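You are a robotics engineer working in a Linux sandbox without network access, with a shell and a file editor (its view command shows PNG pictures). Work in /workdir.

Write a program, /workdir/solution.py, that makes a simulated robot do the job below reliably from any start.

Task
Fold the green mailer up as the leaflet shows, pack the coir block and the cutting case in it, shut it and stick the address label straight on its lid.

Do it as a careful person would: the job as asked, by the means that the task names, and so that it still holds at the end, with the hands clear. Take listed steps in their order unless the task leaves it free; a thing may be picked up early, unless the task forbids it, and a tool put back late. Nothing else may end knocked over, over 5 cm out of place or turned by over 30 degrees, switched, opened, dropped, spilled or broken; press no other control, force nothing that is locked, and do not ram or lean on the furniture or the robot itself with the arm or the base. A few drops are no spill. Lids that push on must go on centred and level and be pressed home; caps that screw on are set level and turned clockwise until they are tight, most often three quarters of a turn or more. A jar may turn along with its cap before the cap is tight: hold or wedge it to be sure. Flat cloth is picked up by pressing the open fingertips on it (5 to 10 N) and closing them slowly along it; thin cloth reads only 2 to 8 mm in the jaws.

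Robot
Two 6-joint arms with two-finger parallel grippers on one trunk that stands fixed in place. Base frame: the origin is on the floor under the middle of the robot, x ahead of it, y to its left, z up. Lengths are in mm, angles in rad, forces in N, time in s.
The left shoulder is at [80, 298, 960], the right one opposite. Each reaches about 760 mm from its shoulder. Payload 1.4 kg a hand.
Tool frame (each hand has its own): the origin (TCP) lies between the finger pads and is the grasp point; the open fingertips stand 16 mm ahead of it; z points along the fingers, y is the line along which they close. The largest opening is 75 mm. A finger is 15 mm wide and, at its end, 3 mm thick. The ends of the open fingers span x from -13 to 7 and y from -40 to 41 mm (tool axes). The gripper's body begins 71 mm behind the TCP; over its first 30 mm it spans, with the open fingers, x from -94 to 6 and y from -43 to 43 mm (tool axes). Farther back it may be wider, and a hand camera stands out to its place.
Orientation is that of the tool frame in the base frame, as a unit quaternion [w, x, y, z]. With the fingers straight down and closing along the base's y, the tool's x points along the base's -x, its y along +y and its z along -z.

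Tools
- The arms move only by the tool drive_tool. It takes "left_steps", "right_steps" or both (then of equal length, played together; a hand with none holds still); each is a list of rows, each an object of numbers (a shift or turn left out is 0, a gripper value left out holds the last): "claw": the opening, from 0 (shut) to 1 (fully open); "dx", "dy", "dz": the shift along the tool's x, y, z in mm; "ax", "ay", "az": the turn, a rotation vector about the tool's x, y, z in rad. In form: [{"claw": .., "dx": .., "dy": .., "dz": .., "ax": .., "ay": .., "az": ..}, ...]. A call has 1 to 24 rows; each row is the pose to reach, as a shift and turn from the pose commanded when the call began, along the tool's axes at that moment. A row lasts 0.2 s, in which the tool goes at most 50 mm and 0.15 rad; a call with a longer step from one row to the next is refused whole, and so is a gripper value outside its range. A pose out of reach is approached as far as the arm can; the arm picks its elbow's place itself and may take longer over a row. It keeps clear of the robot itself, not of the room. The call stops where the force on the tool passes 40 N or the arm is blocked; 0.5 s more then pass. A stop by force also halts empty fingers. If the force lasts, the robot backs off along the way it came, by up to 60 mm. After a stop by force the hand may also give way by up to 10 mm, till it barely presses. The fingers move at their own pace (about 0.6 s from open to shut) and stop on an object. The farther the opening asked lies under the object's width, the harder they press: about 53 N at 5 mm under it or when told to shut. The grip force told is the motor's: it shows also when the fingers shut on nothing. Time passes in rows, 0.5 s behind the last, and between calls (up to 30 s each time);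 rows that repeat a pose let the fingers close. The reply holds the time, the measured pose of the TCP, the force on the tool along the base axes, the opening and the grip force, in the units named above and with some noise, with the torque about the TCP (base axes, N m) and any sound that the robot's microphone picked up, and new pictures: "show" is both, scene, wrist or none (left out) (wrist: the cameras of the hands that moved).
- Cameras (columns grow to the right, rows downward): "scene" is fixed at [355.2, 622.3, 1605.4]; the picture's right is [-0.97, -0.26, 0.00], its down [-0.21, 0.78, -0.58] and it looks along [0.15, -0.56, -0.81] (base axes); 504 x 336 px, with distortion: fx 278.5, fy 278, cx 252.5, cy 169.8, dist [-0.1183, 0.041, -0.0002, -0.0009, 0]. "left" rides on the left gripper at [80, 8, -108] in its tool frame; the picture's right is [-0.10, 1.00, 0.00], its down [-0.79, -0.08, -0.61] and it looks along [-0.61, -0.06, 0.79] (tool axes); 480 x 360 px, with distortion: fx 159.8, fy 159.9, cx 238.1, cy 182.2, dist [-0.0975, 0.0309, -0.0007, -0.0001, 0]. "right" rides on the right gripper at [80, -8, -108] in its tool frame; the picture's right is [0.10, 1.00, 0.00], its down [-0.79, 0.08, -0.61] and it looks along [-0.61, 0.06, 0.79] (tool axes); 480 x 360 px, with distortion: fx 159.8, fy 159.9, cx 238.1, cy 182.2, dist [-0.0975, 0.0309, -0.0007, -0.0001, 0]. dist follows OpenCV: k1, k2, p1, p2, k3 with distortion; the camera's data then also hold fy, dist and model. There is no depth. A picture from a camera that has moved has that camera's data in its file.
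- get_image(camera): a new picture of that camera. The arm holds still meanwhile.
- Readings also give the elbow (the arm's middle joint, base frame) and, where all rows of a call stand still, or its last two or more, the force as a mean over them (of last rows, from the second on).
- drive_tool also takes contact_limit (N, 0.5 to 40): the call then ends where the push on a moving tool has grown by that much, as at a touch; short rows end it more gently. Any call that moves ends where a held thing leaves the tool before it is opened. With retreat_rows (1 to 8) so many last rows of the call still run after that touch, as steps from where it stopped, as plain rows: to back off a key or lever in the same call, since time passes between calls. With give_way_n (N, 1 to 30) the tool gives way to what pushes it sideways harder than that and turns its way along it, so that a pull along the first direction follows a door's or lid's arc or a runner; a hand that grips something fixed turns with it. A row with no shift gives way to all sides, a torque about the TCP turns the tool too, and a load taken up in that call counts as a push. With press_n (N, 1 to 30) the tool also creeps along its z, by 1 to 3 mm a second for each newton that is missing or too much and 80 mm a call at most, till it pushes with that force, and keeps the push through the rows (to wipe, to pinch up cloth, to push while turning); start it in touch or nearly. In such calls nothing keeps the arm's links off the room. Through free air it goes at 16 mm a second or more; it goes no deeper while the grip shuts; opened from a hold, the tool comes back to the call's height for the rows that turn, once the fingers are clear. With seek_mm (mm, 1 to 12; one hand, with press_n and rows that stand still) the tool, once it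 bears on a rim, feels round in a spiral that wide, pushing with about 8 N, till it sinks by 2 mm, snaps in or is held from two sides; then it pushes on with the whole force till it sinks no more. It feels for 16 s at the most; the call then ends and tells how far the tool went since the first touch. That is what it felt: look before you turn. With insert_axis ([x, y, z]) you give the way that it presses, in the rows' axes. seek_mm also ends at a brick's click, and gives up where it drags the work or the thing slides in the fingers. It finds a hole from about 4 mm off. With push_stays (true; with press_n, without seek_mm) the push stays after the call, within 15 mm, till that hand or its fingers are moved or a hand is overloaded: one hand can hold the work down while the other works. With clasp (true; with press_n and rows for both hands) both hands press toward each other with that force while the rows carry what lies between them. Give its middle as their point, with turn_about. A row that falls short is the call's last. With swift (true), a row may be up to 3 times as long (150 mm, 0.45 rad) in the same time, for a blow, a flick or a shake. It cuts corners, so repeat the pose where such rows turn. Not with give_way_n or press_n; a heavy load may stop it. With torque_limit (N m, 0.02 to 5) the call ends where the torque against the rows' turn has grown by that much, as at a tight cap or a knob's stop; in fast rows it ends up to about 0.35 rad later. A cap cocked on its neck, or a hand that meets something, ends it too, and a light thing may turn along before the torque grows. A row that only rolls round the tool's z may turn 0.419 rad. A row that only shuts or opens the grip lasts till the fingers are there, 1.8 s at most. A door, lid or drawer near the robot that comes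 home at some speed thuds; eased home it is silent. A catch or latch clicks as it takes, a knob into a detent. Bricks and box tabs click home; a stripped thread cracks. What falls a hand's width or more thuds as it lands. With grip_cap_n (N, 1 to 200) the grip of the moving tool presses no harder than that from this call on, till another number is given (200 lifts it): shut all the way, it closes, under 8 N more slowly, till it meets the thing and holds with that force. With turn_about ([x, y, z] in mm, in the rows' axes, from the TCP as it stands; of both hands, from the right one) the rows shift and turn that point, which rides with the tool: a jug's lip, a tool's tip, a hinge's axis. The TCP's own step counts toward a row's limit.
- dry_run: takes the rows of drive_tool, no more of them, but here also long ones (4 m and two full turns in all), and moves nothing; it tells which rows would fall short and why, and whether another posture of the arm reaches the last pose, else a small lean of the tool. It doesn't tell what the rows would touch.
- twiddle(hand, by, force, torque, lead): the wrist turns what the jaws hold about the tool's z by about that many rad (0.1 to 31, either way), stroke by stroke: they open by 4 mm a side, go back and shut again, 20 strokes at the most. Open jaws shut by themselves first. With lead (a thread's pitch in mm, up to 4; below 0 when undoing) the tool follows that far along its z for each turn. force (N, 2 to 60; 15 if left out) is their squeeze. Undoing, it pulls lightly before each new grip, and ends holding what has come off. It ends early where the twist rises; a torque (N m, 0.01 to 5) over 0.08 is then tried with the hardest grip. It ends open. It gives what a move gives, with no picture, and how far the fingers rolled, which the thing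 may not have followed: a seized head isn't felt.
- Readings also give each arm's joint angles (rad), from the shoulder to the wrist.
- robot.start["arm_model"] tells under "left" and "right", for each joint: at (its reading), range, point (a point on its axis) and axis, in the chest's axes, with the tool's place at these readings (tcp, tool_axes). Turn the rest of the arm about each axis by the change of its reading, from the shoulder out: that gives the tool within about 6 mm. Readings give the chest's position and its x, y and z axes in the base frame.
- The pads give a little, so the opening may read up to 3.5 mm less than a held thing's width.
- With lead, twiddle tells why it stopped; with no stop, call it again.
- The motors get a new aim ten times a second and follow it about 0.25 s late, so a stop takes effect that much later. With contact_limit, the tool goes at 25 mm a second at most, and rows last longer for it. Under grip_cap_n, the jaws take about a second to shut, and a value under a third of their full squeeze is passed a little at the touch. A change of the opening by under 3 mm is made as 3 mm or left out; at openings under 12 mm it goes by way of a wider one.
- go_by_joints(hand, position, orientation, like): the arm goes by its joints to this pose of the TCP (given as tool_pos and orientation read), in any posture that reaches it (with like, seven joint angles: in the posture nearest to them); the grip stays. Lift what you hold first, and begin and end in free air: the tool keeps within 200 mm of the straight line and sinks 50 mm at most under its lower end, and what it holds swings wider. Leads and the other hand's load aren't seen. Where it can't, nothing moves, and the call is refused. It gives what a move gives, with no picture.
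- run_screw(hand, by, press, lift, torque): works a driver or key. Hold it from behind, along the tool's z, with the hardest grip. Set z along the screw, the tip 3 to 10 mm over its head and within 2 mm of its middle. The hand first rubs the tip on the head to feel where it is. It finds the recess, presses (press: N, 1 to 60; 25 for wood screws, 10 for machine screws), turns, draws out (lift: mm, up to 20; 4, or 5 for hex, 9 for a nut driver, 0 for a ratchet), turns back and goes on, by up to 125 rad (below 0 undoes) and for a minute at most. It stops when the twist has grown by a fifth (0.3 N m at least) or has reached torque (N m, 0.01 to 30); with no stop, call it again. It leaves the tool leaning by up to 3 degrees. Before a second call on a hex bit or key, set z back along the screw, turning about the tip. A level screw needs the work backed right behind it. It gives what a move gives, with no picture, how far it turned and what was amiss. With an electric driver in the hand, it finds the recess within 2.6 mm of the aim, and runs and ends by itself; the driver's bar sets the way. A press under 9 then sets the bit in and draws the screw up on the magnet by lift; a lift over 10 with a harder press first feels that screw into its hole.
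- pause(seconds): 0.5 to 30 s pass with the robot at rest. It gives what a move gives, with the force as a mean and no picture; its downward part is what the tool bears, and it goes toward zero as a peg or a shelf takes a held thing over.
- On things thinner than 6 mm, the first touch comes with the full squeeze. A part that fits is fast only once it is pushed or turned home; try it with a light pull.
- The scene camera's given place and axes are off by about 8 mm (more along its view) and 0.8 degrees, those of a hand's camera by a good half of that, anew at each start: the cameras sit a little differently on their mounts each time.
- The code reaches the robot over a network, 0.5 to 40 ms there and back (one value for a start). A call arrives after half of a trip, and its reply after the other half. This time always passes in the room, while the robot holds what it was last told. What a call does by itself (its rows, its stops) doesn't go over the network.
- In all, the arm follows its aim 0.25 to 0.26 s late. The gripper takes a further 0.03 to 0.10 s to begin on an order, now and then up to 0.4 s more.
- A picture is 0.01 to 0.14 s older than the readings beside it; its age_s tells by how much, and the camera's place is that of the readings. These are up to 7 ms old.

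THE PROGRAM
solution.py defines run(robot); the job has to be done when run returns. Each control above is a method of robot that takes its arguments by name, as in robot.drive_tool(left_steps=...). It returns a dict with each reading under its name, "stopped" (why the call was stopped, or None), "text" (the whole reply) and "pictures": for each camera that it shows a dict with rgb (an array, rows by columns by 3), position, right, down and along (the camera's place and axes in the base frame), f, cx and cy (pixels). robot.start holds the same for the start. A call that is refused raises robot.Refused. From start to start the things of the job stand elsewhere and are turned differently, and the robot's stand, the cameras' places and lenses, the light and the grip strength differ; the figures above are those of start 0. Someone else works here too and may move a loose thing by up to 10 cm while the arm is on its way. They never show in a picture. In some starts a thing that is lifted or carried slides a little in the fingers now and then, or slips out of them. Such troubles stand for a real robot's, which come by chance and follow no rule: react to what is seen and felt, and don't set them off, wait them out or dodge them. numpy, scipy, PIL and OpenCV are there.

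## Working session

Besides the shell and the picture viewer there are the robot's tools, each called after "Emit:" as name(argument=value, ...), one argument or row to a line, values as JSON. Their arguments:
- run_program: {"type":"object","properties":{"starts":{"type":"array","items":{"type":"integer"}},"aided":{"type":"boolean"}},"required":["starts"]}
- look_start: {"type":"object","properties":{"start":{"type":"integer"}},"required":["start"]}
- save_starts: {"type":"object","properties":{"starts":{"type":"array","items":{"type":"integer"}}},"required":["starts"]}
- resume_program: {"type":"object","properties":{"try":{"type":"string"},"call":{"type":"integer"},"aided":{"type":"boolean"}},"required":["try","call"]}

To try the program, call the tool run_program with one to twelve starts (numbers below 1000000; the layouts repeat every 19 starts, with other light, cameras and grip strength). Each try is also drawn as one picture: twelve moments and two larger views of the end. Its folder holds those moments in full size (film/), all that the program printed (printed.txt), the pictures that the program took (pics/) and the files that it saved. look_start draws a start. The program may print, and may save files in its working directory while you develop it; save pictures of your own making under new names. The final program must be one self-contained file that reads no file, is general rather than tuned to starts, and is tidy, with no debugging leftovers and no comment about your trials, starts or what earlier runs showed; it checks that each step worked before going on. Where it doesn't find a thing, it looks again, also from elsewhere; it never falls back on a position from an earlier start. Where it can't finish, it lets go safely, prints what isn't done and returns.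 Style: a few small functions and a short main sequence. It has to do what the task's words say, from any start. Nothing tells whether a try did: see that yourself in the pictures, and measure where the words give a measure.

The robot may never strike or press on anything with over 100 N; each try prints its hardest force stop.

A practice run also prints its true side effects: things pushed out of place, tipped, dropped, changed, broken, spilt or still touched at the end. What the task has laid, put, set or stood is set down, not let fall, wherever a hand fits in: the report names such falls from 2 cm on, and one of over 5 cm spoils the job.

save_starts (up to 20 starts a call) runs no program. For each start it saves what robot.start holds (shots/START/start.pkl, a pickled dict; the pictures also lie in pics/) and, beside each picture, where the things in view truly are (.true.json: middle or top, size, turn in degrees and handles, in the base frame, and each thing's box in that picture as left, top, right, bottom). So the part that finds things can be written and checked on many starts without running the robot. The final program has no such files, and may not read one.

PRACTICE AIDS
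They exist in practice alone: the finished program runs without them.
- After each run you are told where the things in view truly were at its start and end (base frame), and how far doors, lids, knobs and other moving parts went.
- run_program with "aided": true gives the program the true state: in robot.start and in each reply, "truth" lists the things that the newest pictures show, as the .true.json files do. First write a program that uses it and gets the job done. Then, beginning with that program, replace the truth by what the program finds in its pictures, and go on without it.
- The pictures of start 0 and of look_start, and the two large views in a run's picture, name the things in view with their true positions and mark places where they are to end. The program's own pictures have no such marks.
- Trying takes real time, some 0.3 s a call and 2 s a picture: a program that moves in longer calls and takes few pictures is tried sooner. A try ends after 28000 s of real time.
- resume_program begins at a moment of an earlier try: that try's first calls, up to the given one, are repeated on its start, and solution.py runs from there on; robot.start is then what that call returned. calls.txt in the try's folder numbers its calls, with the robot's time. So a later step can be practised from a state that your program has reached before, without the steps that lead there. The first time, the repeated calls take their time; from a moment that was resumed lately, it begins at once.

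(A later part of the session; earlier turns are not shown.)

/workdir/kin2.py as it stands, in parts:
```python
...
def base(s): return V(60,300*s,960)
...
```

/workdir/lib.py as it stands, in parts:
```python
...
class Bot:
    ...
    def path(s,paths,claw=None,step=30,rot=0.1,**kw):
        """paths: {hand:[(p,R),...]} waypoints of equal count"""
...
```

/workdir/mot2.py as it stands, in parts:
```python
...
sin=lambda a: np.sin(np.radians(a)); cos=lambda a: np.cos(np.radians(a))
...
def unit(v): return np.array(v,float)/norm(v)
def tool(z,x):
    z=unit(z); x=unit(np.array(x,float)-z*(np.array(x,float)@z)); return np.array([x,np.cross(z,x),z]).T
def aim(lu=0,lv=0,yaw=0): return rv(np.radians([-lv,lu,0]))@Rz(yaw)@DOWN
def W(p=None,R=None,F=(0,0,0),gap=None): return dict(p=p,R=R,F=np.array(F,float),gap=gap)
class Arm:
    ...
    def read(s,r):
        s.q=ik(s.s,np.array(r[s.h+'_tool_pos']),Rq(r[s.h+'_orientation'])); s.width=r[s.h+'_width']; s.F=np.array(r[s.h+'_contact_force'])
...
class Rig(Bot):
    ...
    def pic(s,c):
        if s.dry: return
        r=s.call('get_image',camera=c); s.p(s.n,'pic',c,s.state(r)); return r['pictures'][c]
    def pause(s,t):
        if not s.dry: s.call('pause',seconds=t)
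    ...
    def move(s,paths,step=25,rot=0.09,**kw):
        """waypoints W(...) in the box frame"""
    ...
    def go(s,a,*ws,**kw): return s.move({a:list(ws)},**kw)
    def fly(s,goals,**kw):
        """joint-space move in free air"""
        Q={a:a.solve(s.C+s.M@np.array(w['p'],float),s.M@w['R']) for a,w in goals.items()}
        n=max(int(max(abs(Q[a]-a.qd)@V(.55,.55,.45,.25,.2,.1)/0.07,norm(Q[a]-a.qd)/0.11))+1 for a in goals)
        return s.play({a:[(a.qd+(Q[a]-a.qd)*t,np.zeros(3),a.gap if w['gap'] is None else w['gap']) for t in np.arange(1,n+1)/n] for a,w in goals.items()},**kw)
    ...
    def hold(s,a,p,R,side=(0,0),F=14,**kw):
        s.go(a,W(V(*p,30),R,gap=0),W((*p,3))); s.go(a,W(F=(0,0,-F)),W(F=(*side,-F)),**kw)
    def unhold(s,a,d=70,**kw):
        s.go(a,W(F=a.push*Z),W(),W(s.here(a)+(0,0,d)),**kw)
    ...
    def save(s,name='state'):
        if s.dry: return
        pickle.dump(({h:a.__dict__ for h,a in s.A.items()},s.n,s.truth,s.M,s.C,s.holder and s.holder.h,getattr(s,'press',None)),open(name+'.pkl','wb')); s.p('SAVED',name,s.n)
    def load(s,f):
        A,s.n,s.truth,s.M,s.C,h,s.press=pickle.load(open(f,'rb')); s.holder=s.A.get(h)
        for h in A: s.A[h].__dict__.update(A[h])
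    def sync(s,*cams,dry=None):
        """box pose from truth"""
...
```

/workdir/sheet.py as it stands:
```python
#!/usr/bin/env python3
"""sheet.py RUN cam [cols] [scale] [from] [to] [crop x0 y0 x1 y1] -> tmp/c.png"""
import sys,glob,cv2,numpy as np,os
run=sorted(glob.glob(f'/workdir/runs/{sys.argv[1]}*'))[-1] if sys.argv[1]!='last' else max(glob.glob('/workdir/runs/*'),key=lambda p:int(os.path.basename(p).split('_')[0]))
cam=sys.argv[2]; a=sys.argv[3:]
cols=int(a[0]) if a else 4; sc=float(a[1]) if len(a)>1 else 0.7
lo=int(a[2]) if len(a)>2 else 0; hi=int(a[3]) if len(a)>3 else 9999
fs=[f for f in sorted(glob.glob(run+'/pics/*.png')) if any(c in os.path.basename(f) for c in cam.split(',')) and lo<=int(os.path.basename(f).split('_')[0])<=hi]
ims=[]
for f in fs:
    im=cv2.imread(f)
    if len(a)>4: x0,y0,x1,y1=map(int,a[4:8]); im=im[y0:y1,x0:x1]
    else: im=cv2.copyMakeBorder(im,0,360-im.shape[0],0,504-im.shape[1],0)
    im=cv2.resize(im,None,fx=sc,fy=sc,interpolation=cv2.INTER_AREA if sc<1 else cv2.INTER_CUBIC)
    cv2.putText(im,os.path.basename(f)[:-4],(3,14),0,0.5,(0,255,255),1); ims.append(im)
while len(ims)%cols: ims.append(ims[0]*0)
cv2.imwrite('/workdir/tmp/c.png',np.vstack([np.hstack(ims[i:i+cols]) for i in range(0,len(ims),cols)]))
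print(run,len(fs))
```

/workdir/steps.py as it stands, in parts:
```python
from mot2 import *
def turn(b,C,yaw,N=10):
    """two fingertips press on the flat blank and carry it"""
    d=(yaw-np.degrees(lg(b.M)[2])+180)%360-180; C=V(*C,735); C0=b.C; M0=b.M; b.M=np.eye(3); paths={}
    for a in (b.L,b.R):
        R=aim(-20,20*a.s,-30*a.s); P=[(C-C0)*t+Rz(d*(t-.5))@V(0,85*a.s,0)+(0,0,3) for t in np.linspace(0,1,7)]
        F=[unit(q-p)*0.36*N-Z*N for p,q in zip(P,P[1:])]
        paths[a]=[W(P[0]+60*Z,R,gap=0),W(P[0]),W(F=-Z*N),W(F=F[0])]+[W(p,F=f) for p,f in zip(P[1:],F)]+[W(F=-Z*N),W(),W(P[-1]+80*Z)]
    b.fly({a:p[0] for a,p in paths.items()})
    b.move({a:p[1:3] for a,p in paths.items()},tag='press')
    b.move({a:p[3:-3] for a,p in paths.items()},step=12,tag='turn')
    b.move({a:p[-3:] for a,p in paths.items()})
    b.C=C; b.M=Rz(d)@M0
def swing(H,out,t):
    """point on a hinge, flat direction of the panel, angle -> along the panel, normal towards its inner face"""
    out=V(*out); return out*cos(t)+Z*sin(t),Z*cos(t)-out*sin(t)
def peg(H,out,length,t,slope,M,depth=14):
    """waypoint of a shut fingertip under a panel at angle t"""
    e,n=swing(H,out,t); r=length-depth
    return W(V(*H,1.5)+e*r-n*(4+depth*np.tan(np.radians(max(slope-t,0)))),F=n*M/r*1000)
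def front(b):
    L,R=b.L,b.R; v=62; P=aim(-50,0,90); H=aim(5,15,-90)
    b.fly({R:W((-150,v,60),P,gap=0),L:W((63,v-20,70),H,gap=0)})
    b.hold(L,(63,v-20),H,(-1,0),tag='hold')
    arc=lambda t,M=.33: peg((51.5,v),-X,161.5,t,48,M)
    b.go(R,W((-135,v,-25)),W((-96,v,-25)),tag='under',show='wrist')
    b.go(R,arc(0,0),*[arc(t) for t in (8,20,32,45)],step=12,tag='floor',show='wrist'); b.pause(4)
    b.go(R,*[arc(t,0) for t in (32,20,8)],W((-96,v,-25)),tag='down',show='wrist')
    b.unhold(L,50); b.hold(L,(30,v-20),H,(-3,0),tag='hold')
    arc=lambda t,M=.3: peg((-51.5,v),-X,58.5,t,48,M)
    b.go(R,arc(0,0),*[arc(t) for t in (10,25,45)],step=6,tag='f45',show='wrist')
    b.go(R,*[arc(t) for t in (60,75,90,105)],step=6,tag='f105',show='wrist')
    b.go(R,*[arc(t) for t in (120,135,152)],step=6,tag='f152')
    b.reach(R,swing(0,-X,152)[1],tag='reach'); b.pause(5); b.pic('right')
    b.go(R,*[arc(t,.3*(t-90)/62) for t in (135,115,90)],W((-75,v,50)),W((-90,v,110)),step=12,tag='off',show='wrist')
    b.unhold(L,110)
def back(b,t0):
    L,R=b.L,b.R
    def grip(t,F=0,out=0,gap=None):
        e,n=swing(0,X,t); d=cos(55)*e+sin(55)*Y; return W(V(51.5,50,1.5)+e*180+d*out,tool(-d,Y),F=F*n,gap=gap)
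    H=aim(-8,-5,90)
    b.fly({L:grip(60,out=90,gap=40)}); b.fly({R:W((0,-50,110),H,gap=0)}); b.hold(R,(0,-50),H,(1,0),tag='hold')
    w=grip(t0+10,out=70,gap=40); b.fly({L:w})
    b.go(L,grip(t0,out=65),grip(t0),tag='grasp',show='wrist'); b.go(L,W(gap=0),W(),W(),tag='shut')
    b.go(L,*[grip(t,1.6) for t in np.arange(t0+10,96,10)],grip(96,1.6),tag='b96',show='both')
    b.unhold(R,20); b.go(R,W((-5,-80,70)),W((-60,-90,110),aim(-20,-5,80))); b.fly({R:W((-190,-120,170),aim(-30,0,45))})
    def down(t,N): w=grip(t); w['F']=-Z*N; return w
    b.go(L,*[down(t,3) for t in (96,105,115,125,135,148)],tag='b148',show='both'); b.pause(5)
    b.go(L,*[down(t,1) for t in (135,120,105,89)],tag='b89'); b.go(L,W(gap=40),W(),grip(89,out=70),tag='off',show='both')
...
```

View /workdir/tmp/c.png

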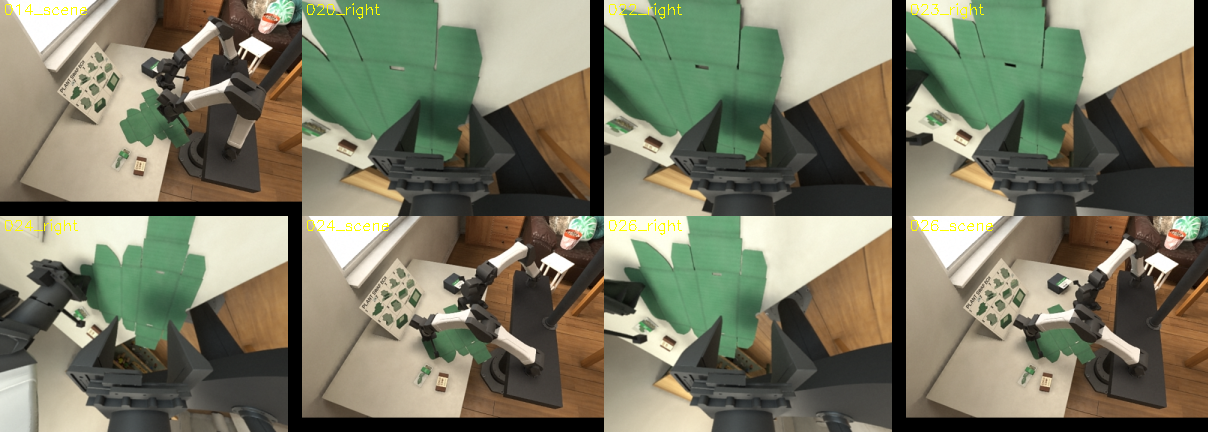

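```bash
cd /workdir
python3 - <<'E'
import re
s=open('/workdir/steps.py').read()
s=s[:s.index('def pry')]
s=s.replace(s[s.index('def turn'):s.index('def swing')],'''def easy(a,p):
    """the hand's most comfortable way to point at p"""
    d=p-base(a.s); r=np.hypot(d[0],d[1]); return Rz(np.degrees(np.arctan2(d[1],d[0])))@aim(-np.clip((r-330)*.15,0,60))
def slide(b,C,yaw,tips,N=8):
    """two fingertips press on the flat blank and carry it"""
    d=(yaw-np.degrees(lg(b.M)[2])+180)%360-180; C=V(*C,735); C0=b.C; M0=b.M; b.M=np.eye(3); paths={}
    for a,tip in zip((b.L,b.R),tips):
        P=[(C-C0)*t+Rz(d*t)@M0@V(*tip,3) for t in np.linspace(0,1,7)]; R=easy(a,C0+P[3])
        F=[unit(q-p)*0.33*N-Z*N for p,q in zip(P,P[1:])]
        paths[a]=[W(P[0]+60*Z,R,gap=0),W(P[0]),W(F=-Z*N),W(F=F[0])]+[W(p,F=f) for p,f in zip(P[1:],F)]+[W(F=-Z*N),W(),W(P[-1]+80*Z)]
    b.fly({a:p[0] for a,p in paths.items()})
    b.move({a:p[1:3] for a,p in paths.items()},tag='press')
    b.move({a:p[3:-3] for a,p in paths.items()},step=12,tag='turn')
    b.move({a:p[-3:] for a,p in paths.items()})
    b.C=C; b.M=Rz(d)@M0
''')
s+='''def rock(b,E,v=-40):
    L,R=b.L,b.R; P=aim(-50,0,90); H=b.M.T@aim(15,15,-60); at=(0,(b.C[0]-E+42)/b.M[1,0])
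    b.fly({R:W((-135,v,60),P,gap=0),L:W((*at,60),H,gap=0)})
    b.move({R:[W((-125,v,4))],L:[W((*at,4))]},step=15)
    b.go(L,W((*at,3),F=-2*Z),W((*at,-12),F=-4*Z),step=4,tag='rock',show='both'); b.pic('right')
    b.go(R,W((-96,v,4)),step=8,tag='under',show='wrist')
    b.go(L,W((*at,5)),W((*at,60)),step=8,tag='release',show='both')
'''
open('/workdir/steps.py','w').write(s)
E
cat > solution.py <<'E'
import sys
sys.path.insert(0,'/workdir')
from steps import *
def run(robot):
    b=Rig(robot); b.load('/workdir/runs/024_start0/s0.pkl')
    slide(b,(448,80),55,((235,0),(-80,-50))); b.sync('left','right'); b.save('s1')
    rock(b,338); b.save('s2')
E
./dry.py
```

```text
         gap   48 | l [172 160  63] low 111 mar 47(j2) | r [-24 -91  63] low 133 mar 62(j3)
press    gap   80 | l [172 160   3] low 51 mar 67(j1) | r [-24 -91   3] low 73 mar 65(j3)
turn     gap   80 | l [169 181   3] low 51 mar 67(j1) | r [  29 -106    3] low 73 mar 67(j3)
         gap  122 | l [169 181  83] low 51 mar 65(j3) | r [  29 -106   83] low 73 mar 54(j3)
         gap   70 | r [-135  -40   60] low 68 mar 13(j5) | l [  0 186  60] low 116 mar 42(j3)
         gap   80 | r [-125  -40    4] low 21 mar 13(j5) | l [  0 186   4] low 60 mar 45(j3)
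rock     gap   78 | l [  0 186 -12] low 44 mar 54(j3)
under    gap   59 | r [-96 -40   4] low 21 mar 14(j5)
release  gap   57 | l [  0 186  60] low 50 mar 42(j3)
```

Emit:
resume_program(
  try="024_start0",
  call=10,
  aided=true,
)

```text
start 0: the program ran to its end; ended at 41 s after 12 calls; force stops 0; side effects: swap box front is still touched; picture: runs/027_start0/film.png
truly, at the start (base frame, mm): green mailer middle [463.0, 121.0, 736.0], turned -82.0 degrees; coir block middle [461.0, 426.0, 743.0], turned -86.0 degrees; green mailer inside top [467.0, 121.0, 738.0], turned -82.0 degrees; cutting case middle [566.0, 416.0, 743.0], turned 76.0 degrees; address label middle [530.0, -239.0, 810.0], turned -115.0 degrees; green mailer right front ear middle [399.0, -3.0, 736.0], turned to -0.0 degrees (shut 90.0, open 0.0); green mailer front wall middle [383.0, 110.0, 736.0], turned to 0.0 degrees (shut 90.0, open 0.0); green mailer right outer wall middle [480.0, -3.0, 736.0], turned to -0.0 degrees (shut 90.0, open 0.0); green mailer left front ear middle [369.0, 224.0, 736.0], turned to -0.0 degrees (shut 90.0, open 0.0); green mailer right wall top middle [484.0, -36.0, 736.0], turned to -0.0 degrees (shut 90.0, open 0.0); green mailer right inner wall middle [488.0, -68.0, 736.0], turned to -0.0 degrees (shut 90.0, open 0.0); green mailer left wall top middle [442.0, 278.0, 736.0], turned to -0.0 degrees (shut 90.0, open 0.0); green mailer left inner wall middle [438.0, 310.0, 736.0], turned to -0.0 degrees (shut 90.0, open 0.0); green mailer left outer wall middle [446.0, 245.0, 736.0], turned to -0.0 degrees (shut 90.0, open 0.0); green mailer right back ear middle [557.0, 18.0, 736.0], turned to 0.0 degrees (shut 90.0,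 open 0.0); green mailer left back ear middle [527.0, 245.0, 736.0], turned to 0.0 degrees (shut 90.0, open 0.0)
truly, at the end (base frame, mm): green mailer middle [434.0, 97.0, 741.0], turned -40.0 degrees; coir block middle [461.0, 426.0, 743.0], turned -86.0 degrees; green mailer inside top [436.0, 100.0, 742.0], turned -40.0 degrees; cutting case middle [566.0, 416.0, 743.0], turned 76.0 degrees; address label middle [530.0, -239.0, 810.0], turned -115.0 degrees; green mailer front wall middle [381.0, 35.0, 744.0], turned to 0.7 degrees (shut 90.0, open 0.0); green mailer left wall top middle [313.0, 199.0, 739.0], turned to -1.5 degrees (shut 90.0, open 0.0); green mailer left inner wall middle [289.0, 220.0, 737.0], turned to -1.5 degrees (shut 90.0, open 0.0); green mailer right front ear middle [469.0, -39.0, 744.0], turned to 0.0 degrees (shut 90.0, open 0.0); green mailer left outer wall middle [338.0, 178.0, 740.0], turned to -1.2 degrees (shut 90.0, open 0.0); green mailer left back ear middle [398.0, 232.0, 739.0], turned to 0.0 degrees (shut 90.0, open 0.0); green mailer left front ear middle [295.0, 111.0, 744.0], turned to 0.0 degrees (shut 90.0, open 0.0); green mailer right outer wall middle [529.0, 15.0, 741.0], turned to -0.0 degrees (shut 90.0, open 0.0); green mailer right wall top middle [554.0, -6.0, 741.0], turned to -0.0 degrees (shut 90.0, open 0.0); green mailer left lid wing middle [457.0, 288.0, 737.0], turned to 0.0 degrees (shut 90.0, open 0.0); green mailer right inner wall middle [578.0, -27.0, 741.0], turned to -0.0 degrees (shut 90.0, open 0.0)
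truly, parts that move: green mailer right front ear turns from 90 (shut) to 0 (open) degrees: -0 at the start, -0 to -0 on the way, 0 at the end; green mailer front wall turns from 90 (shut) to 0 (open) degrees: 0 at the start, 0 to 0.7 on the way, 0.7 at the end; green mailer right outer wall turns from 90 (shut) to 0 (open) degrees: -0 at the start, -0 to -0 on the way, -0 at the end; green mailer left front ear turns from 90 (shut) to 0 (open) degrees: -0 at the start, -0 to -0 on the way, 0 at the end; green mailer right wall top turns from 90 (shut) to 0 (open) degrees: -0 at the start, -0 to -0 on the way, -0 at the end; green mailer right inner wall turns from 90 (shut) to 0 (open) degrees: -0 at the start, -0 to -0 on the way, -0 at the end; green mailer left wall top turns from 90 (shut) to 0 (open) degrees: -0 at the start, -2.1 to -0 on the way, -1.5 at the end; green mailer left inner wall turns from 90 (shut) to 0 (open) degrees: -0 at the start, -2.2 to -0 on the way, -1.5 at the end
```

```bash
cd /workdir; ./ll; ./sheet.py last left,right,scene 4 0.6
```

```text
/workdir/runs/027_start0
12 press l [172 160 3] d [-2 2 0] f [0.2 -0.1 -8.3] w 0
12 press r [-24 -91 3] d [-3 -2 0] f [0.4 0.3 -8.8] w 0
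13 turn l [169 181 3] d [0 -4 1] f [-0.7 2.9 -8.3] w 0
13 turn r [29 -106 3] d [-24 3 -1] f [6. -0.8 -10.7] w 0
15 pic left | box [430 89 737] 48.0 tilt 0
16 pic right | box [430 89 737] 48.0 tilt 0
sync [429.9 88.9 735. ] 48.2
SAVED s1 16
19 rock l [0 180 -12] d [-1 3 -5] f [0.9 -0.1 0.2] w 0
 Linner:-2 Lwall top:-2 Louter:-1 front:1 | box [413 87 780] 44.0 tilt 29
20 pic right Linner:-2 Lwall top:-2 Louter:-1 front:1 | box [413 87 780] 44.0 tilt 29
21 under r [-96 -40 4] d [-8 0 -2] f [8.3 -1.5 -6.8] w 0
 Linner:-2 Lwall top:-2 Louter:-3 front:1 | box [415 89 779] 45.0 tilt 27
22 release l [0 180 60] d [0 -1 0] f [-0.1 -0. -0.3] w 0
 front:1 Lwall top:-2 Linner:-2 Louter:-1 | box [434 96 741] 50.0 tilt 2
SAVED s2 22
/workdir/runs/027_start0 9
```

View /workdir/tmp/c.png

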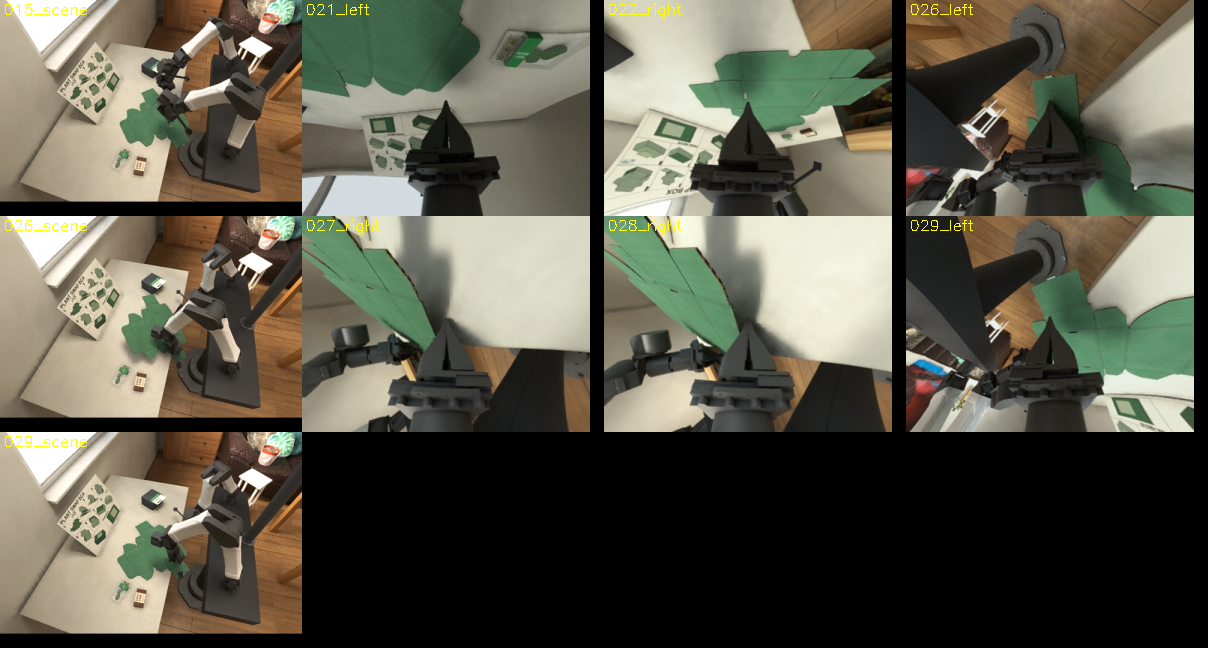

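```bash
cd /workdir
python3 - <<'E'
s=open('/workdir/steps.py').read()
s=s[:s.index('def rock')]
s+='''def rock(b,E,v=-40):
    L,R=b.L,b.R; P=aim(-50,0,90); H=b.M.T@aim(15,15,-60); at=(0,(b.C[0]-E+42)/b.M[1,0])
    b.fly({R:W((-135,v,60),P,gap=0),L:W((*at,60),H,gap=0)})
    b.move({R:[W((-128,v,9))],L:[W((*at,8))]},step=15)
    b.go(L,W((*at,-12),F=-Z),step=4,tag='rock',show='wrist')
    b.go(R,W((-96,v,9)),step=8,tag='under',show='wrist')
    b.go(L,W((*at,5)),W((*at,60)),step=8,tag='release')
'''
a=s.index('def front'); e=s.index("    b.go(R,arc(0,0),*[arc(t) for t in (10,25,45)]")
s=s[:a]+'''def front(b,v=-40):
    L,R=b.L,b.R; H=aim(0,25,-90); rest=W((-96,v,9))
    b.go(L,W((63,v+20,70),H)); b.sync('left')
    b.hold(L,(63,v+20),H,(-1,0),tag='hold')
    arc=lambda t,M=.33: peg((51.5,v),-X,161.5,t,48,M)
    b.go(R,*[arc(t) for t in (8,20,32,45)],step=12,tag='floor',show='wrist'); b.pause(4)
    b.go(R,*[arc(t,0) for t in (32,20,10)],rest,tag='down',show='wrist')
    b.unhold(L,50); b.sync('left'); b.hold(L,(30,v+20),H,(-3,0),tag='hold')
    arc=lambda t,M=.3: peg((-51.5,v),-X,58.5,t,48,M)
'''+s[e:].replace("b.go(R,arc(0,0),*[arc(t) for t in (10,25,45)]","b.go(R,*[arc(t) for t in (25,35,45)]")
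open('/workdir/steps.py','w').write(s)
E
cat > solution.py <<'E'
import sys
sys.path.insert(0,'/workdir')
from steps import *
def run(robot):
    b=Rig(robot); b.load('/workdir/runs/027_start0/s1.pkl')
    rock(b,338); b.save('s2'); front(b); b.sync('left','right'); b.save('s3')
E
./dry.py
```

```text
         gap   70 | r [-135  -40   60] low 68 mar 22(j2) | l [  0 180  60] low 116 mar 42(j3)
         gap   86 | r [-128  -40    9] low 26 mar 22(j2) | l [  0 180   8] low 64 mar 44(j3)
rock     gap   87 | l [  0 180 -12] low 44 mar 53(j2)
under    gap   68 | r [-96 -40   9] low 26 mar 24(j5)
release  gap   62 | l [  0 180  60] low 50 mar 42(j3)
         gap   88 | l [ 63 -20  70] low 120 mar 44(j3)
         gap  105 | l [ 63 -20   3] low 62 mar 69(j3)
hold     gap  105 | l [ 63 -20   3] low 62 mar 73(j2)
floor    gap   54 | r [-56 -40 102] low 23 mar 25(j5)
down     gap   62 | r [-96 -40   9] low 26 mar 25(j5)
         gap  105 | l [ 63 -20  53] low 62 mar 69(j3)
         gap   81 | l [ 30 -20   3] low 62 mar 69(j2)
hold     gap   81 | l [ 30 -20   3] low 62 mar 69(j2)
f45      gap   72 | r [-86 -40  30] low 26 mar 25(j5)
f105     gap   35 | r [-44 -40  46] low 49 mar 25(j5)
f152     gap   21 | r [-14 -40  26] low 42 mar 25(j5)
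off      gap   23 | r [-90 -40 110] low 47 mar 25(j5)
         gap   55 | l [ 30 -20 113] low 62 mar 59(j3)
```

Emit:
resume_program(
  try="027_start0",
  call=16,
  aided=true,
)

```text
start 0: the program ran to its end; ended at 82 s after 29 calls; force stops 0; side effects: none; picture: runs/028_start0/film.png
truly, at the start (base frame, mm): green mailer middle [463.0, 121.0, 736.0], turned -82.0 degrees; coir block middle [461.0, 426.0, 743.0], turned -86.0 degrees; green mailer inside top [467.0, 121.0, 738.0], turned -82.0 degrees; cutting case middle [566.0, 416.0, 743.0], turned 76.0 degrees; address label middle [530.0, -239.0, 810.0], turned -115.0 degrees; green mailer right front ear middle [399.0, -3.0, 736.0], turned to -0.0 degrees (shut 90.0, open 0.0); green mailer front wall middle [383.0, 110.0, 736.0], turned to 0.0 degrees (shut 90.0, open 0.0); green mailer right outer wall middle [480.0, -3.0, 736.0], turned to -0.0 degrees (shut 90.0, open 0.0); green mailer left front ear middle [369.0, 224.0, 736.0], turned to -0.0 degrees (shut 90.0, open 0.0); green mailer right wall top middle [484.0, -36.0, 736.0], turned to -0.0 degrees (shut 90.0, open 0.0); green mailer right inner wall middle [488.0, -68.0, 736.0], turned to -0.0 degrees (shut 90.0, open 0.0); green mailer left wall top middle [442.0, 278.0, 736.0], turned to -0.0 degrees (shut 90.0, open 0.0); green mailer left inner wall middle [438.0, 310.0, 736.0], turned to -0.0 degrees (shut 90.0, open 0.0); green mailer left outer wall middle [446.0, 245.0, 736.0], turned to -0.0 degrees (shut 90.0, open 0.0); green mailer right back ear middle [557.0, 18.0, 736.0], turned to 0.0 degrees (shut 90.0, open 0.0); green mailer left back ear middle [527.0, 245.0, 736.0], turned to 0.0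 degrees (shut 90.0, open 0.0)
truly, at the end (base frame, mm): green mailer middle [433.0, 99.0, 737.0], turned -38.0 degrees; coir block middle [461.0, 426.0, 743.0], turned -86.0 degrees; green mailer inside top [435.0, 102.0, 738.0], turned -38.0 degrees; cutting case middle [566.0, 416.0, 743.0], turned 76.0 degrees; address label middle [530.0, -239.0, 810.0], turned -115.0 degrees; green mailer front wall middle [384.0, 35.0, 737.0], turned to 0.3 degrees (shut 90.0, open 0.0); green mailer back wall middle [482.0, 163.0, 736.0], turned to 0.0 degrees (shut 90.0, open 0.0); green mailer right front ear middle [475.0, -35.0, 737.0], turned to 0.2 degrees (shut 90.0, open 0.0); green mailer right back ear middle [572.0, 92.0, 737.0], turned to 0.1 degrees (shut 90.0, open 0.0); green mailer right outer wall middle [532.0, 22.0, 737.0], turned to 0.2 degrees (shut 90.0, open 0.0); green mailer lid middle [531.0, 226.0, 737.0], turned to 0.2 degrees (shut 90.0, open 0.0); green mailer left back ear middle [390.0, 232.0, 737.0], turned to 0.0 degrees (shut 90.0, open 0.0); green mailer left outer wall middle [333.0, 175.0, 737.0], turned to 0.2 degrees (shut 90.0, open 0.0); green mailer left front ear middle [293.0, 106.0, 737.0], turned to 0.0 degrees (shut 90.0, open 0.0); green mailer right wall top middle [558.0, 2.0, 737.0], turned to -0.0 degrees (shut 90.0, open 0.0); green mailer right lid wing middle [615.0, 161.0, 737.0], turned to 0.0 degrees (shut 90.0, open 0.0)
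truly, parts that move: green mailer right front ear turns from 90 (shut) to 0 (open) degrees: -0 at the start, -0 to 0.2 on the way, 0.2 at the end; green mailer front wall turns from 90 (shut) to 0 (open) degrees: 0 at the start, 0 to 1.1 on the way, 0.3 at the end; green mailer right outer wall turns from 90 (shut) to 0 (open) degrees: -0 at the start, -0 to 0.2 on the way, 0.2 at the end; green mailer left front ear turns from 90 (shut) to 0 (open) degrees: -0 at the start, -0 to -0 on the way, 0 at the end; green mailer right wall top turns from 90 (shut) to 0 (open) degrees: -0 at the start, -0 to -0 on the way, -0 at the end; green mailer right inner wall turns from 90 (shut) to 0 (open) degrees: -0 at the start, -0 to -0 on the way, -0 at the end; green mailer left wall top turns from 90 (shut) to 0 (open) degrees: -0 at the start, -2.1 to -0 on the way, -1.5 at the end; green mailer left inner wall turns from 90 (shut) to 0 (open) degrees: -0 at the start, -2.2 to -0 on the way, -1.5 at the end
```

```bash
cd /workdir; ./ll; ./sheet.py last left,right 5 0.5
```

```text
/workdir/runs/028_start0
19 rock l [0 180 -12] d [0 2 -1] f [0.1 0. 0.3] w 0
 Linner:-2 Lwall top:-2 Louter:-2 front:1 | box [420 89 775] 46.0 tilt 24
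20 under r [-96 -40 9] d [-5 0 -4] f [1.7 -0. -0.9] w 0
 Lwall top:-2 Linner:-2 Louter:-4 front:1 | box [422 92 774] 48.0 tilt 23
21 release l [0 180 60] d [0 0 1] f [-0.1 -0.2 -0.6] w 0
SAVED s2 21
23 pic left front:1 | box [432 99 737] 52.0 tilt 0
sync [432.2 98.8 735. ] 52.3
25 hold l [63 -20 3] d [-2 3 -2] f [-1. 0.2 -13.6] w 0
26 floor r [-56 -40 102] d [16 1 22] f [0.4 0.1 0. ] w 0
 | box [432 99 737] 52.0 tilt 0
28 down r [-96 -40 9] d [0 1 0] f [-0.1 -0.1 0.4] w 0
 | box [432 99 737] 52.0 tilt 0
30 pic left | box [432 99 736] 52.0 tilt 0
sync [432.3 98.9 735. ] 52.3
32 hold l [30 -20 3] d [-2 4 -2] f [-3.1 -0.2 -13.9] w 0
33 f45 r [-86 -40 30] d [47 1 69] f [0.3 0.1 0.2] w 0
 | box [433 99 736] 52.0 tilt 0
34 f105 r [-44 -40 46] d [20 6 21] f [0.8 0.3 -0.6] w 0
 | box [433 99 736] 52.0 tilt 0
35 f152 r [-14 -40 26] d [-13 9 -21] f [1.7 -0.5 -3.1] w 0
36 reach r [-14 -40 26] d [-11 7 -19] f [-0.3 -0.1 0.1] w 0
37 reach r [-14 -40 26] d [-5 3 -11] f [-2.6 0.9 2.5] w 0
38 reach r [-14 -40 26] d [0 0 -5] f [-4.9 1.6 4.3] w 0
39 reach r [-14 -40 26] d [3 -1 0] f [-5.9 2.4 4.7] w 0
41 pic right | box [433 99 736] 52.0 tilt 0
42 off r [-90 -40 110] d [-1 1 0] f [0.9 -0.3 -0.5] w 0
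 | box [433 99 736] 52.0 tilt 0
44 pic left | box [433 99 737] 52.0 tilt 0
45 pic right | box [433 99 737] 52.0 tilt 0
sync [432.8 98.6 735. ] 52.3
SAVED s3 45
/workdir/runs/028_start0 13
```

View /workdir/tmp/c.png

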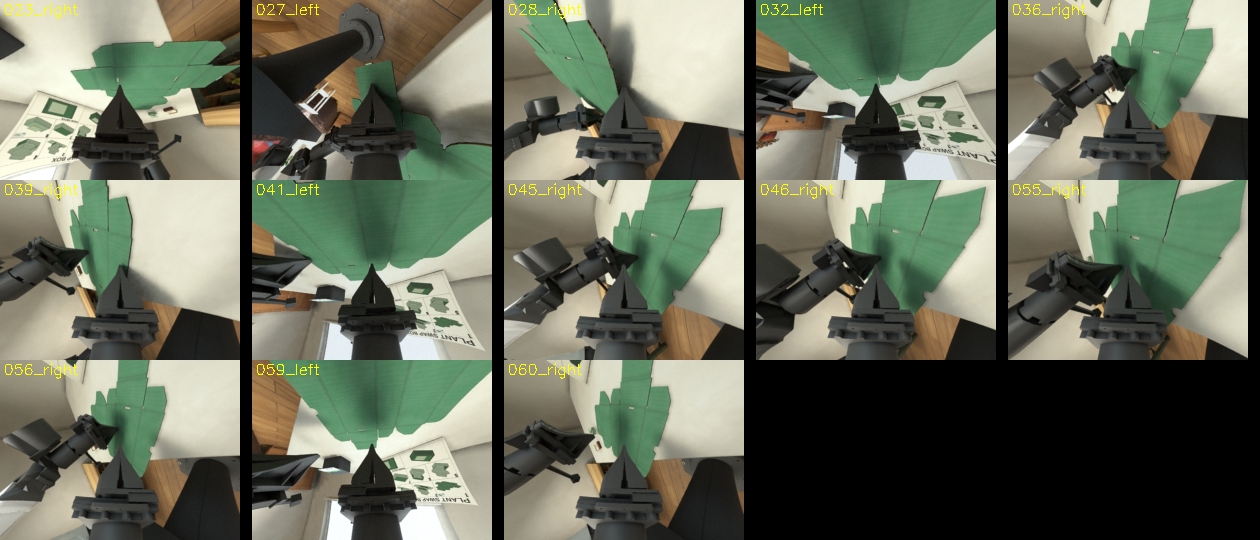

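```bash
cd /workdir
python3 - <<'E'
s=open('/workdir/steps.py').read()
s=s[:s.index('def rock')]
a=s.index('def front'); e=s.index('def back')
s=s[:a]+s[e:]
s+='''def wall(t,v,r=30,floor=0,cam=1,F=0,gap=None):
    """jaws round the front wall, which stands at t to the table"""
    e,n=swing(0,-X,t); return W(V(51.5,v,1.5)+103*swing(0,-X,floor)[0]+e*r,tool(-e,cam*Y),F=-Z*F,gap=gap)
def rock(b,E,v=-60):
    L,R=b.L,b.R; P=aim(-62,0,-90); H=b.M.T@aim(15,15,-60); at=(0,(b.C[0]-E+42)/b.M[1,0]); up=swing(0,-X,28)[1]*37.5
    b.fly({R:W(V(-135,v,60)+up,P,gap=75),L:W((*at,60),H,gap=0)})
    b.go(L,W((*at,8))); b.go(L,W((*at,-14),F=-Z),step=4,tag='rock',show='wrist')
    b.go(R,W(V(-135,v,20)+up),W(V(-85,v,10)+up),step=12,tag='under',show='wrist')
    b.move({L:[W((*at,0)),W((*at,60))],R:[W(),W(gap=0)]},step=10,tag='release',show='wrist')
    b.go(R,wall(20,v,floor=8),tag='level',show='wrist')
def floor(b,v,r):
    L,R=b.L,b.R; H=aim(5,28,-90)
    b.go(L,W((72,v+40,70),H)); b.hold(L,(72,v+40),H,(-1,0),tag='hold')
    b.go(R,*[wall(t+10,v,r,floor=t) for t in (15,30,45)],step=12,tag='floor',show='wrist'); b.pause(4)
    b.go(R,wall(35,v,r,floor=25),step=12); b.unhold(L,30); b.go(L,W((50,140,150)))
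    b.go(R,wall(35,v,r,floor=10),wall(35,v,r,F=2),*[wall(t,v,r,F=3.5) for t in (50,65,80,95)],tag='wall95',show='wrist')
    b.go(R,wall(75,v,r),wall(52,v,r),W(gap=40),wall(52,v,r+70),tag='off',show='wrist')
    b.fly({R:W((-200,-120,170),aim(-30,0,0))})
def front(b,t0):
    L=b.L; v=35
    b.fly({L:wall(70,v,130,gap=40)}); b.go(L,wall(t0,v,90),wall(t0,v),tag='grasp',show='wrist'); b.go(L,W(gap=0),W(),tag='shut')
    b.go(L,*[wall(t,v,F=3.5) for t in np.linspace(t0+10,154,7)],tag='f154',show='wrist'); b.pause(5)
    b.go(L,*[wall(t,v,F=1) for t in (135,115,91)],W(gap=40),wall(91,v,110),tag='off',show='wrist')
'''
open('/workdir/steps.py','w').write(s)
E
cat > solution.py <<'E'
import sys
sys.path.insert(0,'/workdir')
from steps import *
def run(robot):
    b=Rig(robot); b.load('/workdir/runs/027_start0/s1.pkl')
    slide(b,(454,80),57,((235,0),(-80,-50))); b.sync('left','right'); b.save('s1')
    rock(b,338); b.pic('left'); b.save('s2')
    if b.dry: floor(b,-60,30); front(b,50)
E
./dry.py
```

```text
         gap  101 | l [157 175  63] low 112 mar 66(j3) | r [-16 -93  63] low 131 mar 57(j3)
press    gap  101 | l [157 175   3] low 52 mar 67(j1) | r [-16 -93   3] low 71 mar 66(j3)
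turn     gap  101 | l [152 188   3] low 52 mar 67(j1) | r [  22 -103    3] low 71 mar 69(j3)
         gap  130 | l [152 188  83] low 52 mar 65(j3) | r [  22 -103   83] low 71 mar 56(j3)
         gap   79 | r [-117  -60   93] low 82 mar 40(j2) | l [  0 188  60] low 116 mar 42(j3)
         gap   87 | l [  0 188   8] low 64 mar 46(j3)
rock     gap   72 | l [  0 188 -14] low 42 mar 54(j3)
under    gap   78 | r [-67 -60  43] low 41 mar 36(j3)
release  gap   80 | l [  0 188  60] low 49 mar 42(j3) | r [-67 -60  43] low 41 mar 38(j3)
level    gap  102 | r [-79 -60  26] low 6 mar 18(j3)
         gap  103 | l [ 72 -20  70] low 119 mar 45(j3)
         gap   90 | l [ 72 -20   3] low 53 mar 71(j3)
hold     gap   90 | l [ 72 -20   3] low 53 mar 73(j1)
floor    gap   57 | r [-39 -60  99] low 22 mar 24(j3)
         gap   59 | r [-66 -60  62] low 71 mar 52(j5)
         gap   74 | l [ 72 -20  33] low 53 mar 73(j1)
         gap   91 | l [ 50 140 150] low 98 mar 47(j2)
wall95   gap   66 | r [-67 -52  29] low 28 mar -11(j2)
off      gap   76 | r [-113  -60   80] low 59 mar 23(j3)
         gap  145 | r [-200 -120  170] low 118 mar 52(j3)
         gap   23 | l [-96  35 124] low 181 mar 13(j3)
grasp    gap    8 | l [-71  35  24] low 56 mar 8(j3)
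shut     gap    8 | l [-71  35  24] low 56 mar 19(j3)
f154     gap   11 | l [-25  35  15] low 10 mar -6(j3)
off      gap   49 | l [-50  35 111] low 19 mar 5(j3)
```

```bash
cd /workdir; python3 - <<'E'
s=open('/workdir/steps.py').read()
s=s.replace("def wall(t,v,r=30,floor=0,cam=1,F=0,gap=None):","def wall(t,v,r=30,floor=0,skew=0,F=0,gap=None):").replace("tool(-e,cam*Y)","tool(-e*cos(skew)-Y*sin(skew),Y)")
s=s.replace("(50,65,80,95)","(50,65,82)").replace("wall(75,v,r),wall(52,v,r),W(gap=40),wall(52,v,r+70)","wall(65,v,r),wall(45,v,r),W(gap=40),wall(45,v,r+70)").replace("W((-200,-120,170),aim(-30,0,0))","W((-200,-200,170),aim(-30,0,0))")
s=s.replace("wall(20,v,floor=8)","wall(24,v,floor=8)")
a=s.index('def front')
s=s[:a]+'''def front(b,t0):
    L=b.L; w=lambda t,r=32,**k: wall(t,30+(r-32)*.36,r,skew=20,**k)
    b.fly({L:w(70,130,gap=40)}); b.go(L,w(t0,90),w(t0),tag='grasp',show='wrist'); b.go(L,W(gap=0),W(),tag='shut')
    b.go(L,*[w(t,F=3.5) for t in np.linspace(t0+10,154,7)],tag='f154',show='wrist'); b.pause(5)
    b.go(L,*[w(t,F=1) for t in (135,115,91)],W(gap=40),w(91,110),tag='off',show='wrist')
'''
open('/workdir/steps.py','w').write(s)
E
./dry.py | tail -12
```

```text
floor    gap   57 | r [-39 -60  99] low 27 mar 29(j3)
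         gap   59 | r [-66 -60  62] low 71 mar 52(j5)
         gap   74 | l [ 72 -20  33] low 53 mar 73(j1)
         gap   91 | l [ 50 140 150] low 98 mar 47(j2)
wall95   gap   84 | r [-56 -60  31] low 28 mar 37(j3)
off      gap   99 | r [-122  -60   72] low 47 mar 46(j3)
         gap  167 | r [-200 -200  170] low 98 mar 43(j3)
         gap   63 | l [-96  65 124] low 175 mar 49(j2)
grasp    gap   57 | l [-72  30  26] low 52 mar 47(j4)
shut     gap   58 | l [-72  30  26] low 52 mar 47(j4)
f154     gap   57 | l [-23  30  16] low 8 mar 20(j4)
off      gap   65 | l [-50  58 111] low 17 mar 24(j4)
```

Emit:
resume_program(
  try="027_start0",
  call=16,
  aided=true,
)

```text
start 0: the program ran to its end; ended at 49 s after 13 calls; force stops 0; side effects: swap box front is still touched; swap box right front ear is still touched; picture: runs/029_start0/film.png
truly, at the start (base frame, mm): green mailer middle [463.0, 121.0, 736.0], turned -82.0 degrees; coir block middle [461.0, 426.0, 743.0], turned -86.0 degrees; green mailer inside top [467.0, 121.0, 738.0], turned -82.0 degrees; cutting case middle [566.0, 416.0, 743.0], turned 76.0 degrees; address label middle [530.0, -239.0, 810.0], turned -115.0 degrees; green mailer right front ear middle [399.0, -3.0, 736.0], turned to -0.0 degrees (shut 90.0, open 0.0); green mailer front wall middle [383.0, 110.0, 736.0], turned to 0.0 degrees (shut 90.0, open 0.0); green mailer right outer wall middle [480.0, -3.0, 736.0], turned to -0.0 degrees (shut 90.0, open 0.0); green mailer left front ear middle [369.0, 224.0, 736.0], turned to -0.0 degrees (shut 90.0, open 0.0); green mailer right wall top middle [484.0, -36.0, 736.0], turned to -0.0 degrees (shut 90.0, open 0.0); green mailer right inner wall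 middle [488.0, -68.0, 736.0], turned to -0.0 degrees (shut 90.0, open 0.0); green mailer left wall top middle [442.0, 278.0, 736.0], turned to -0.0 degrees (shut 90.0, open 0.0); green mailer left inner wall middle [438.0, 310.0, 736.0], turned to -0.0 degrees (shut 90.0, open 0.0); green mailer left outer wall middle [446.0, 245.0, 736.0], turned to -0.0 degrees (shut 90.0, open 0.0); green mailer right back ear middle [557.0, 18.0, 736.0], turned to 0.0 degrees (shut 90.0, open 0.0); green mailer left back ear middle [527.0, 245.0, 736.0], turned to 0.0 degrees (shut 90.0, open 0.0)
truly, at the end (base frame, mm): green mailer middle [430.0, 93.0, 751.0], turned -38.0 degrees; coir block middle [461.0, 426.0, 743.0], turned -86.0 degrees; green mailer inside top [433.0, 96.0, 751.0], turned -38.0 degrees; cutting case middle [566.0, 416.0, 743.0], turned 76.0 degrees; address label middle [530.0, -239.0, 810.0], turned -115.0 degrees; green mailer right front ear middle [473.0, -38.0, 772.0], turned to 0.0 degrees (shut 90.0, open 0.0); green mailer left wall top middle [306.0, 191.0, 750.0], turned to -1.3 degrees (shut 90.0, open 0.0); green mailer left inner wall middle [281.0, 211.0, 748.0], turned to -1.3 degrees (shut 90.0, open 0.0); green mailer front wall middle [382.0, 32.0, 772.0], turned to 11.1 degrees (shut 90.0, open 0.0); green mailer left outer wall middle [332.0, 171.0, 750.0], turned to -1.0 degrees (shut 90.0, open 0.0); green mailer right outer wall middle [529.0, 15.0, 751.0], turned to -0.2 degrees (shut 90.0, open 0.0); green mailer left front ear middle [293.0, 104.0, 772.0], turned to 0.0 degrees (shut 90.0, open 0.0); green mailer left back ear middle [389.0, 226.0, 739.0], turned to 0.0 degrees (shut 90.0, open 0.0); green mailer right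 wall top middle [554.0, -5.0, 751.0], turned to -0.0 degrees (shut 90.0, open 0.0); green mailer right inner wall middle [579.0, -25.0, 750.0], turned to -0.0 degrees (shut 90.0, open 0.0); green mailer right back ear middle [569.0, 83.0, 739.0], turned to 0.0 degrees (shut 90.0, open 0.0)
truly, parts that move: green mailer right front ear turns from 90 (shut) to 0 (open) degrees: -0 at the start, -0 to -0 on the way, 0 at the end; green mailer front wall turns from 90 (shut) to 0 (open) degrees: 0 at the start, 0 to 13.4 on the way, 11.1 at the end; green mailer right outer wall turns from 90 (shut) to 0 (open) degrees: -0 at the start, -0.2 to -0 on the way, -0.2 at the end; green mailer left front ear turns from 90 (shut) to 0 (open) degrees: -0 at the start, -0 to -0 on the way, 0 at the end; green mailer right wall top turns from 90 (shut) to 0 (open) degrees: -0 at the start, -0 to -0 on the way, -0 at the end; green mailer right inner wall turns from 90 (shut) to 0 (open) degrees: -0 at the start, -0 to -0 on the way, -0 at the end; green mailer left wall top turns from 90 (shut) to 0 (open) degrees: -0 at the start, -2.2 to -0 on the way, -1.3 at the end; green mailer left inner wall turns from 90 (shut) to 0 (open) degrees: -0 at the start, -2.3 to -0 on the way, -1.3 at the end
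```

```bash
cd /workdir; sed -i 's/t0+10,154,7/t0+10,152,7/' steps.py; ./ll; ./sheet.py last left,right 4 0.6
```

```text
/workdir/runs/029_start0
18 press l [157 175 3] d [-2 1 0] f [0.1 -0.2 -8.2] w 0
18 press r [-16 -93 3] d [-4 -1 0] f [0.3 0.2 -8.6] w 0
19 turn l [152 188 3] d [1 -3 1] f [-1.6 2.8 -7.9] w 0
19 turn r [22 -103 3] d [-27 2 -1] f [6.3 -0.5 -11.2] w 0
21 pic left | box [438 88 737] 51.0 tilt 0
22 pic right | box [438 88 737] 51.0 tilt 0
sync [437.7 87.9 735. ] 50.7
SAVED s1 22
25 rock l [0 183 -14] d [-1 2 0] f [0.2 -0.1 -0.5] w 0
 Linner:-2 Lwall top:-2 Louter:-2 front:1 | box [427 89 779] 49.0 tilt 25
26 under r [-67 -60 43] d [2 -1 -1] f [-1.9 -0.4 0.9] w 75
 Linner:-2 Lwall top:-2 Louter:-2 front:1 | box [426 88 779] 49.0 tilt 25
27 release l [0 183 60] d [0 0 0] f [0.1 0.1 -0.1] w 0
27 release r [-67 -60 43] d [3 -1 0] f [-3.6 -0.5 1.6] w 2
 Lwall top:-1 Linner:-1 front:13 Louter:-1 back:8 Llid wing:1 | box [438 97 755] 51.0 tilt 14
28 level r [-78 -60 28] d [4 -1 6] f [-1.2 -0.5 0. ] w 2
 Lwall top:-1 Linner:-1 front:11 Louter:-1 Llid wing:1 back:7 | box [430 93 751] 52.0 tilt 11
29 pic left Lwall top:-1 Linner:-1 front:11 Louter:-1 Llid wing:1 back:7 | box [430 93 751] 52.0 tilt 11
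SAVED s2 29
/workdir/runs/029_start0 9
```

View /workdir/tmp/c.png

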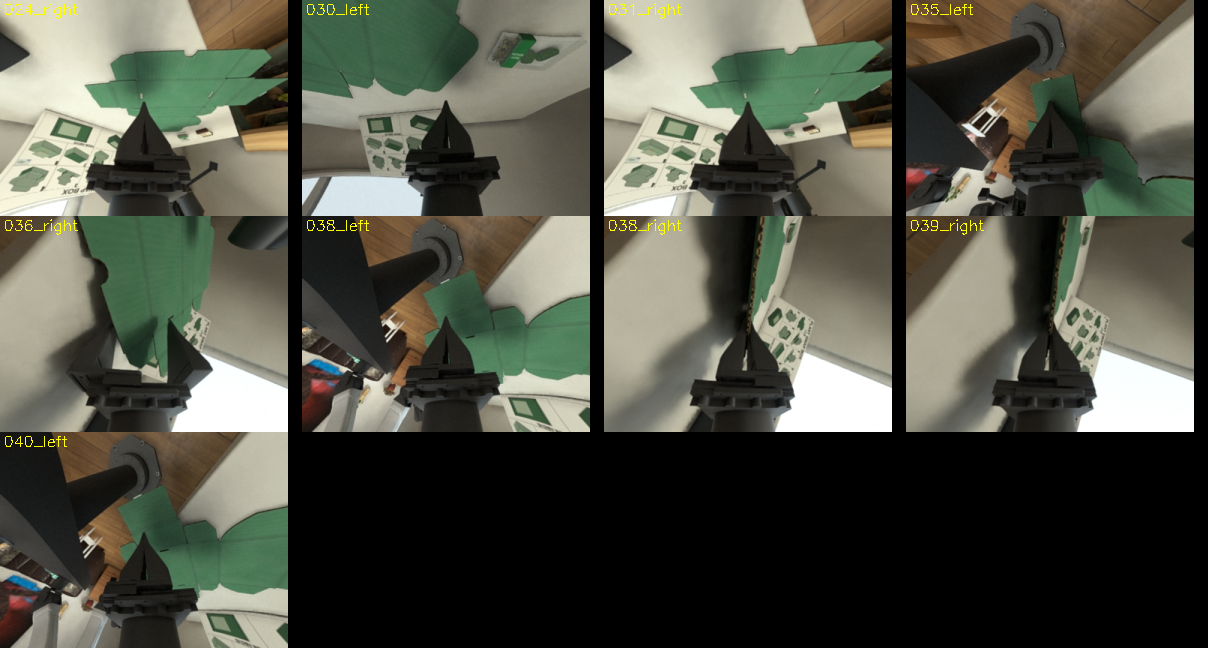

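```bash
cd /workdir; cat > solution.py <<'E'
import sys
sys.path.insert(0,'/workdir')
from steps import *
def run(robot):
    b=Rig(robot); b.load('/workdir/runs/029_start0/s2.pkl')
    floor(b,-60,30); b.sync('left','right'); b.save('s3')
    front(b,b.truth['front wall']['now']); b.sync('left','right'); b.save('s4')
E
```

```text
(no output)
```

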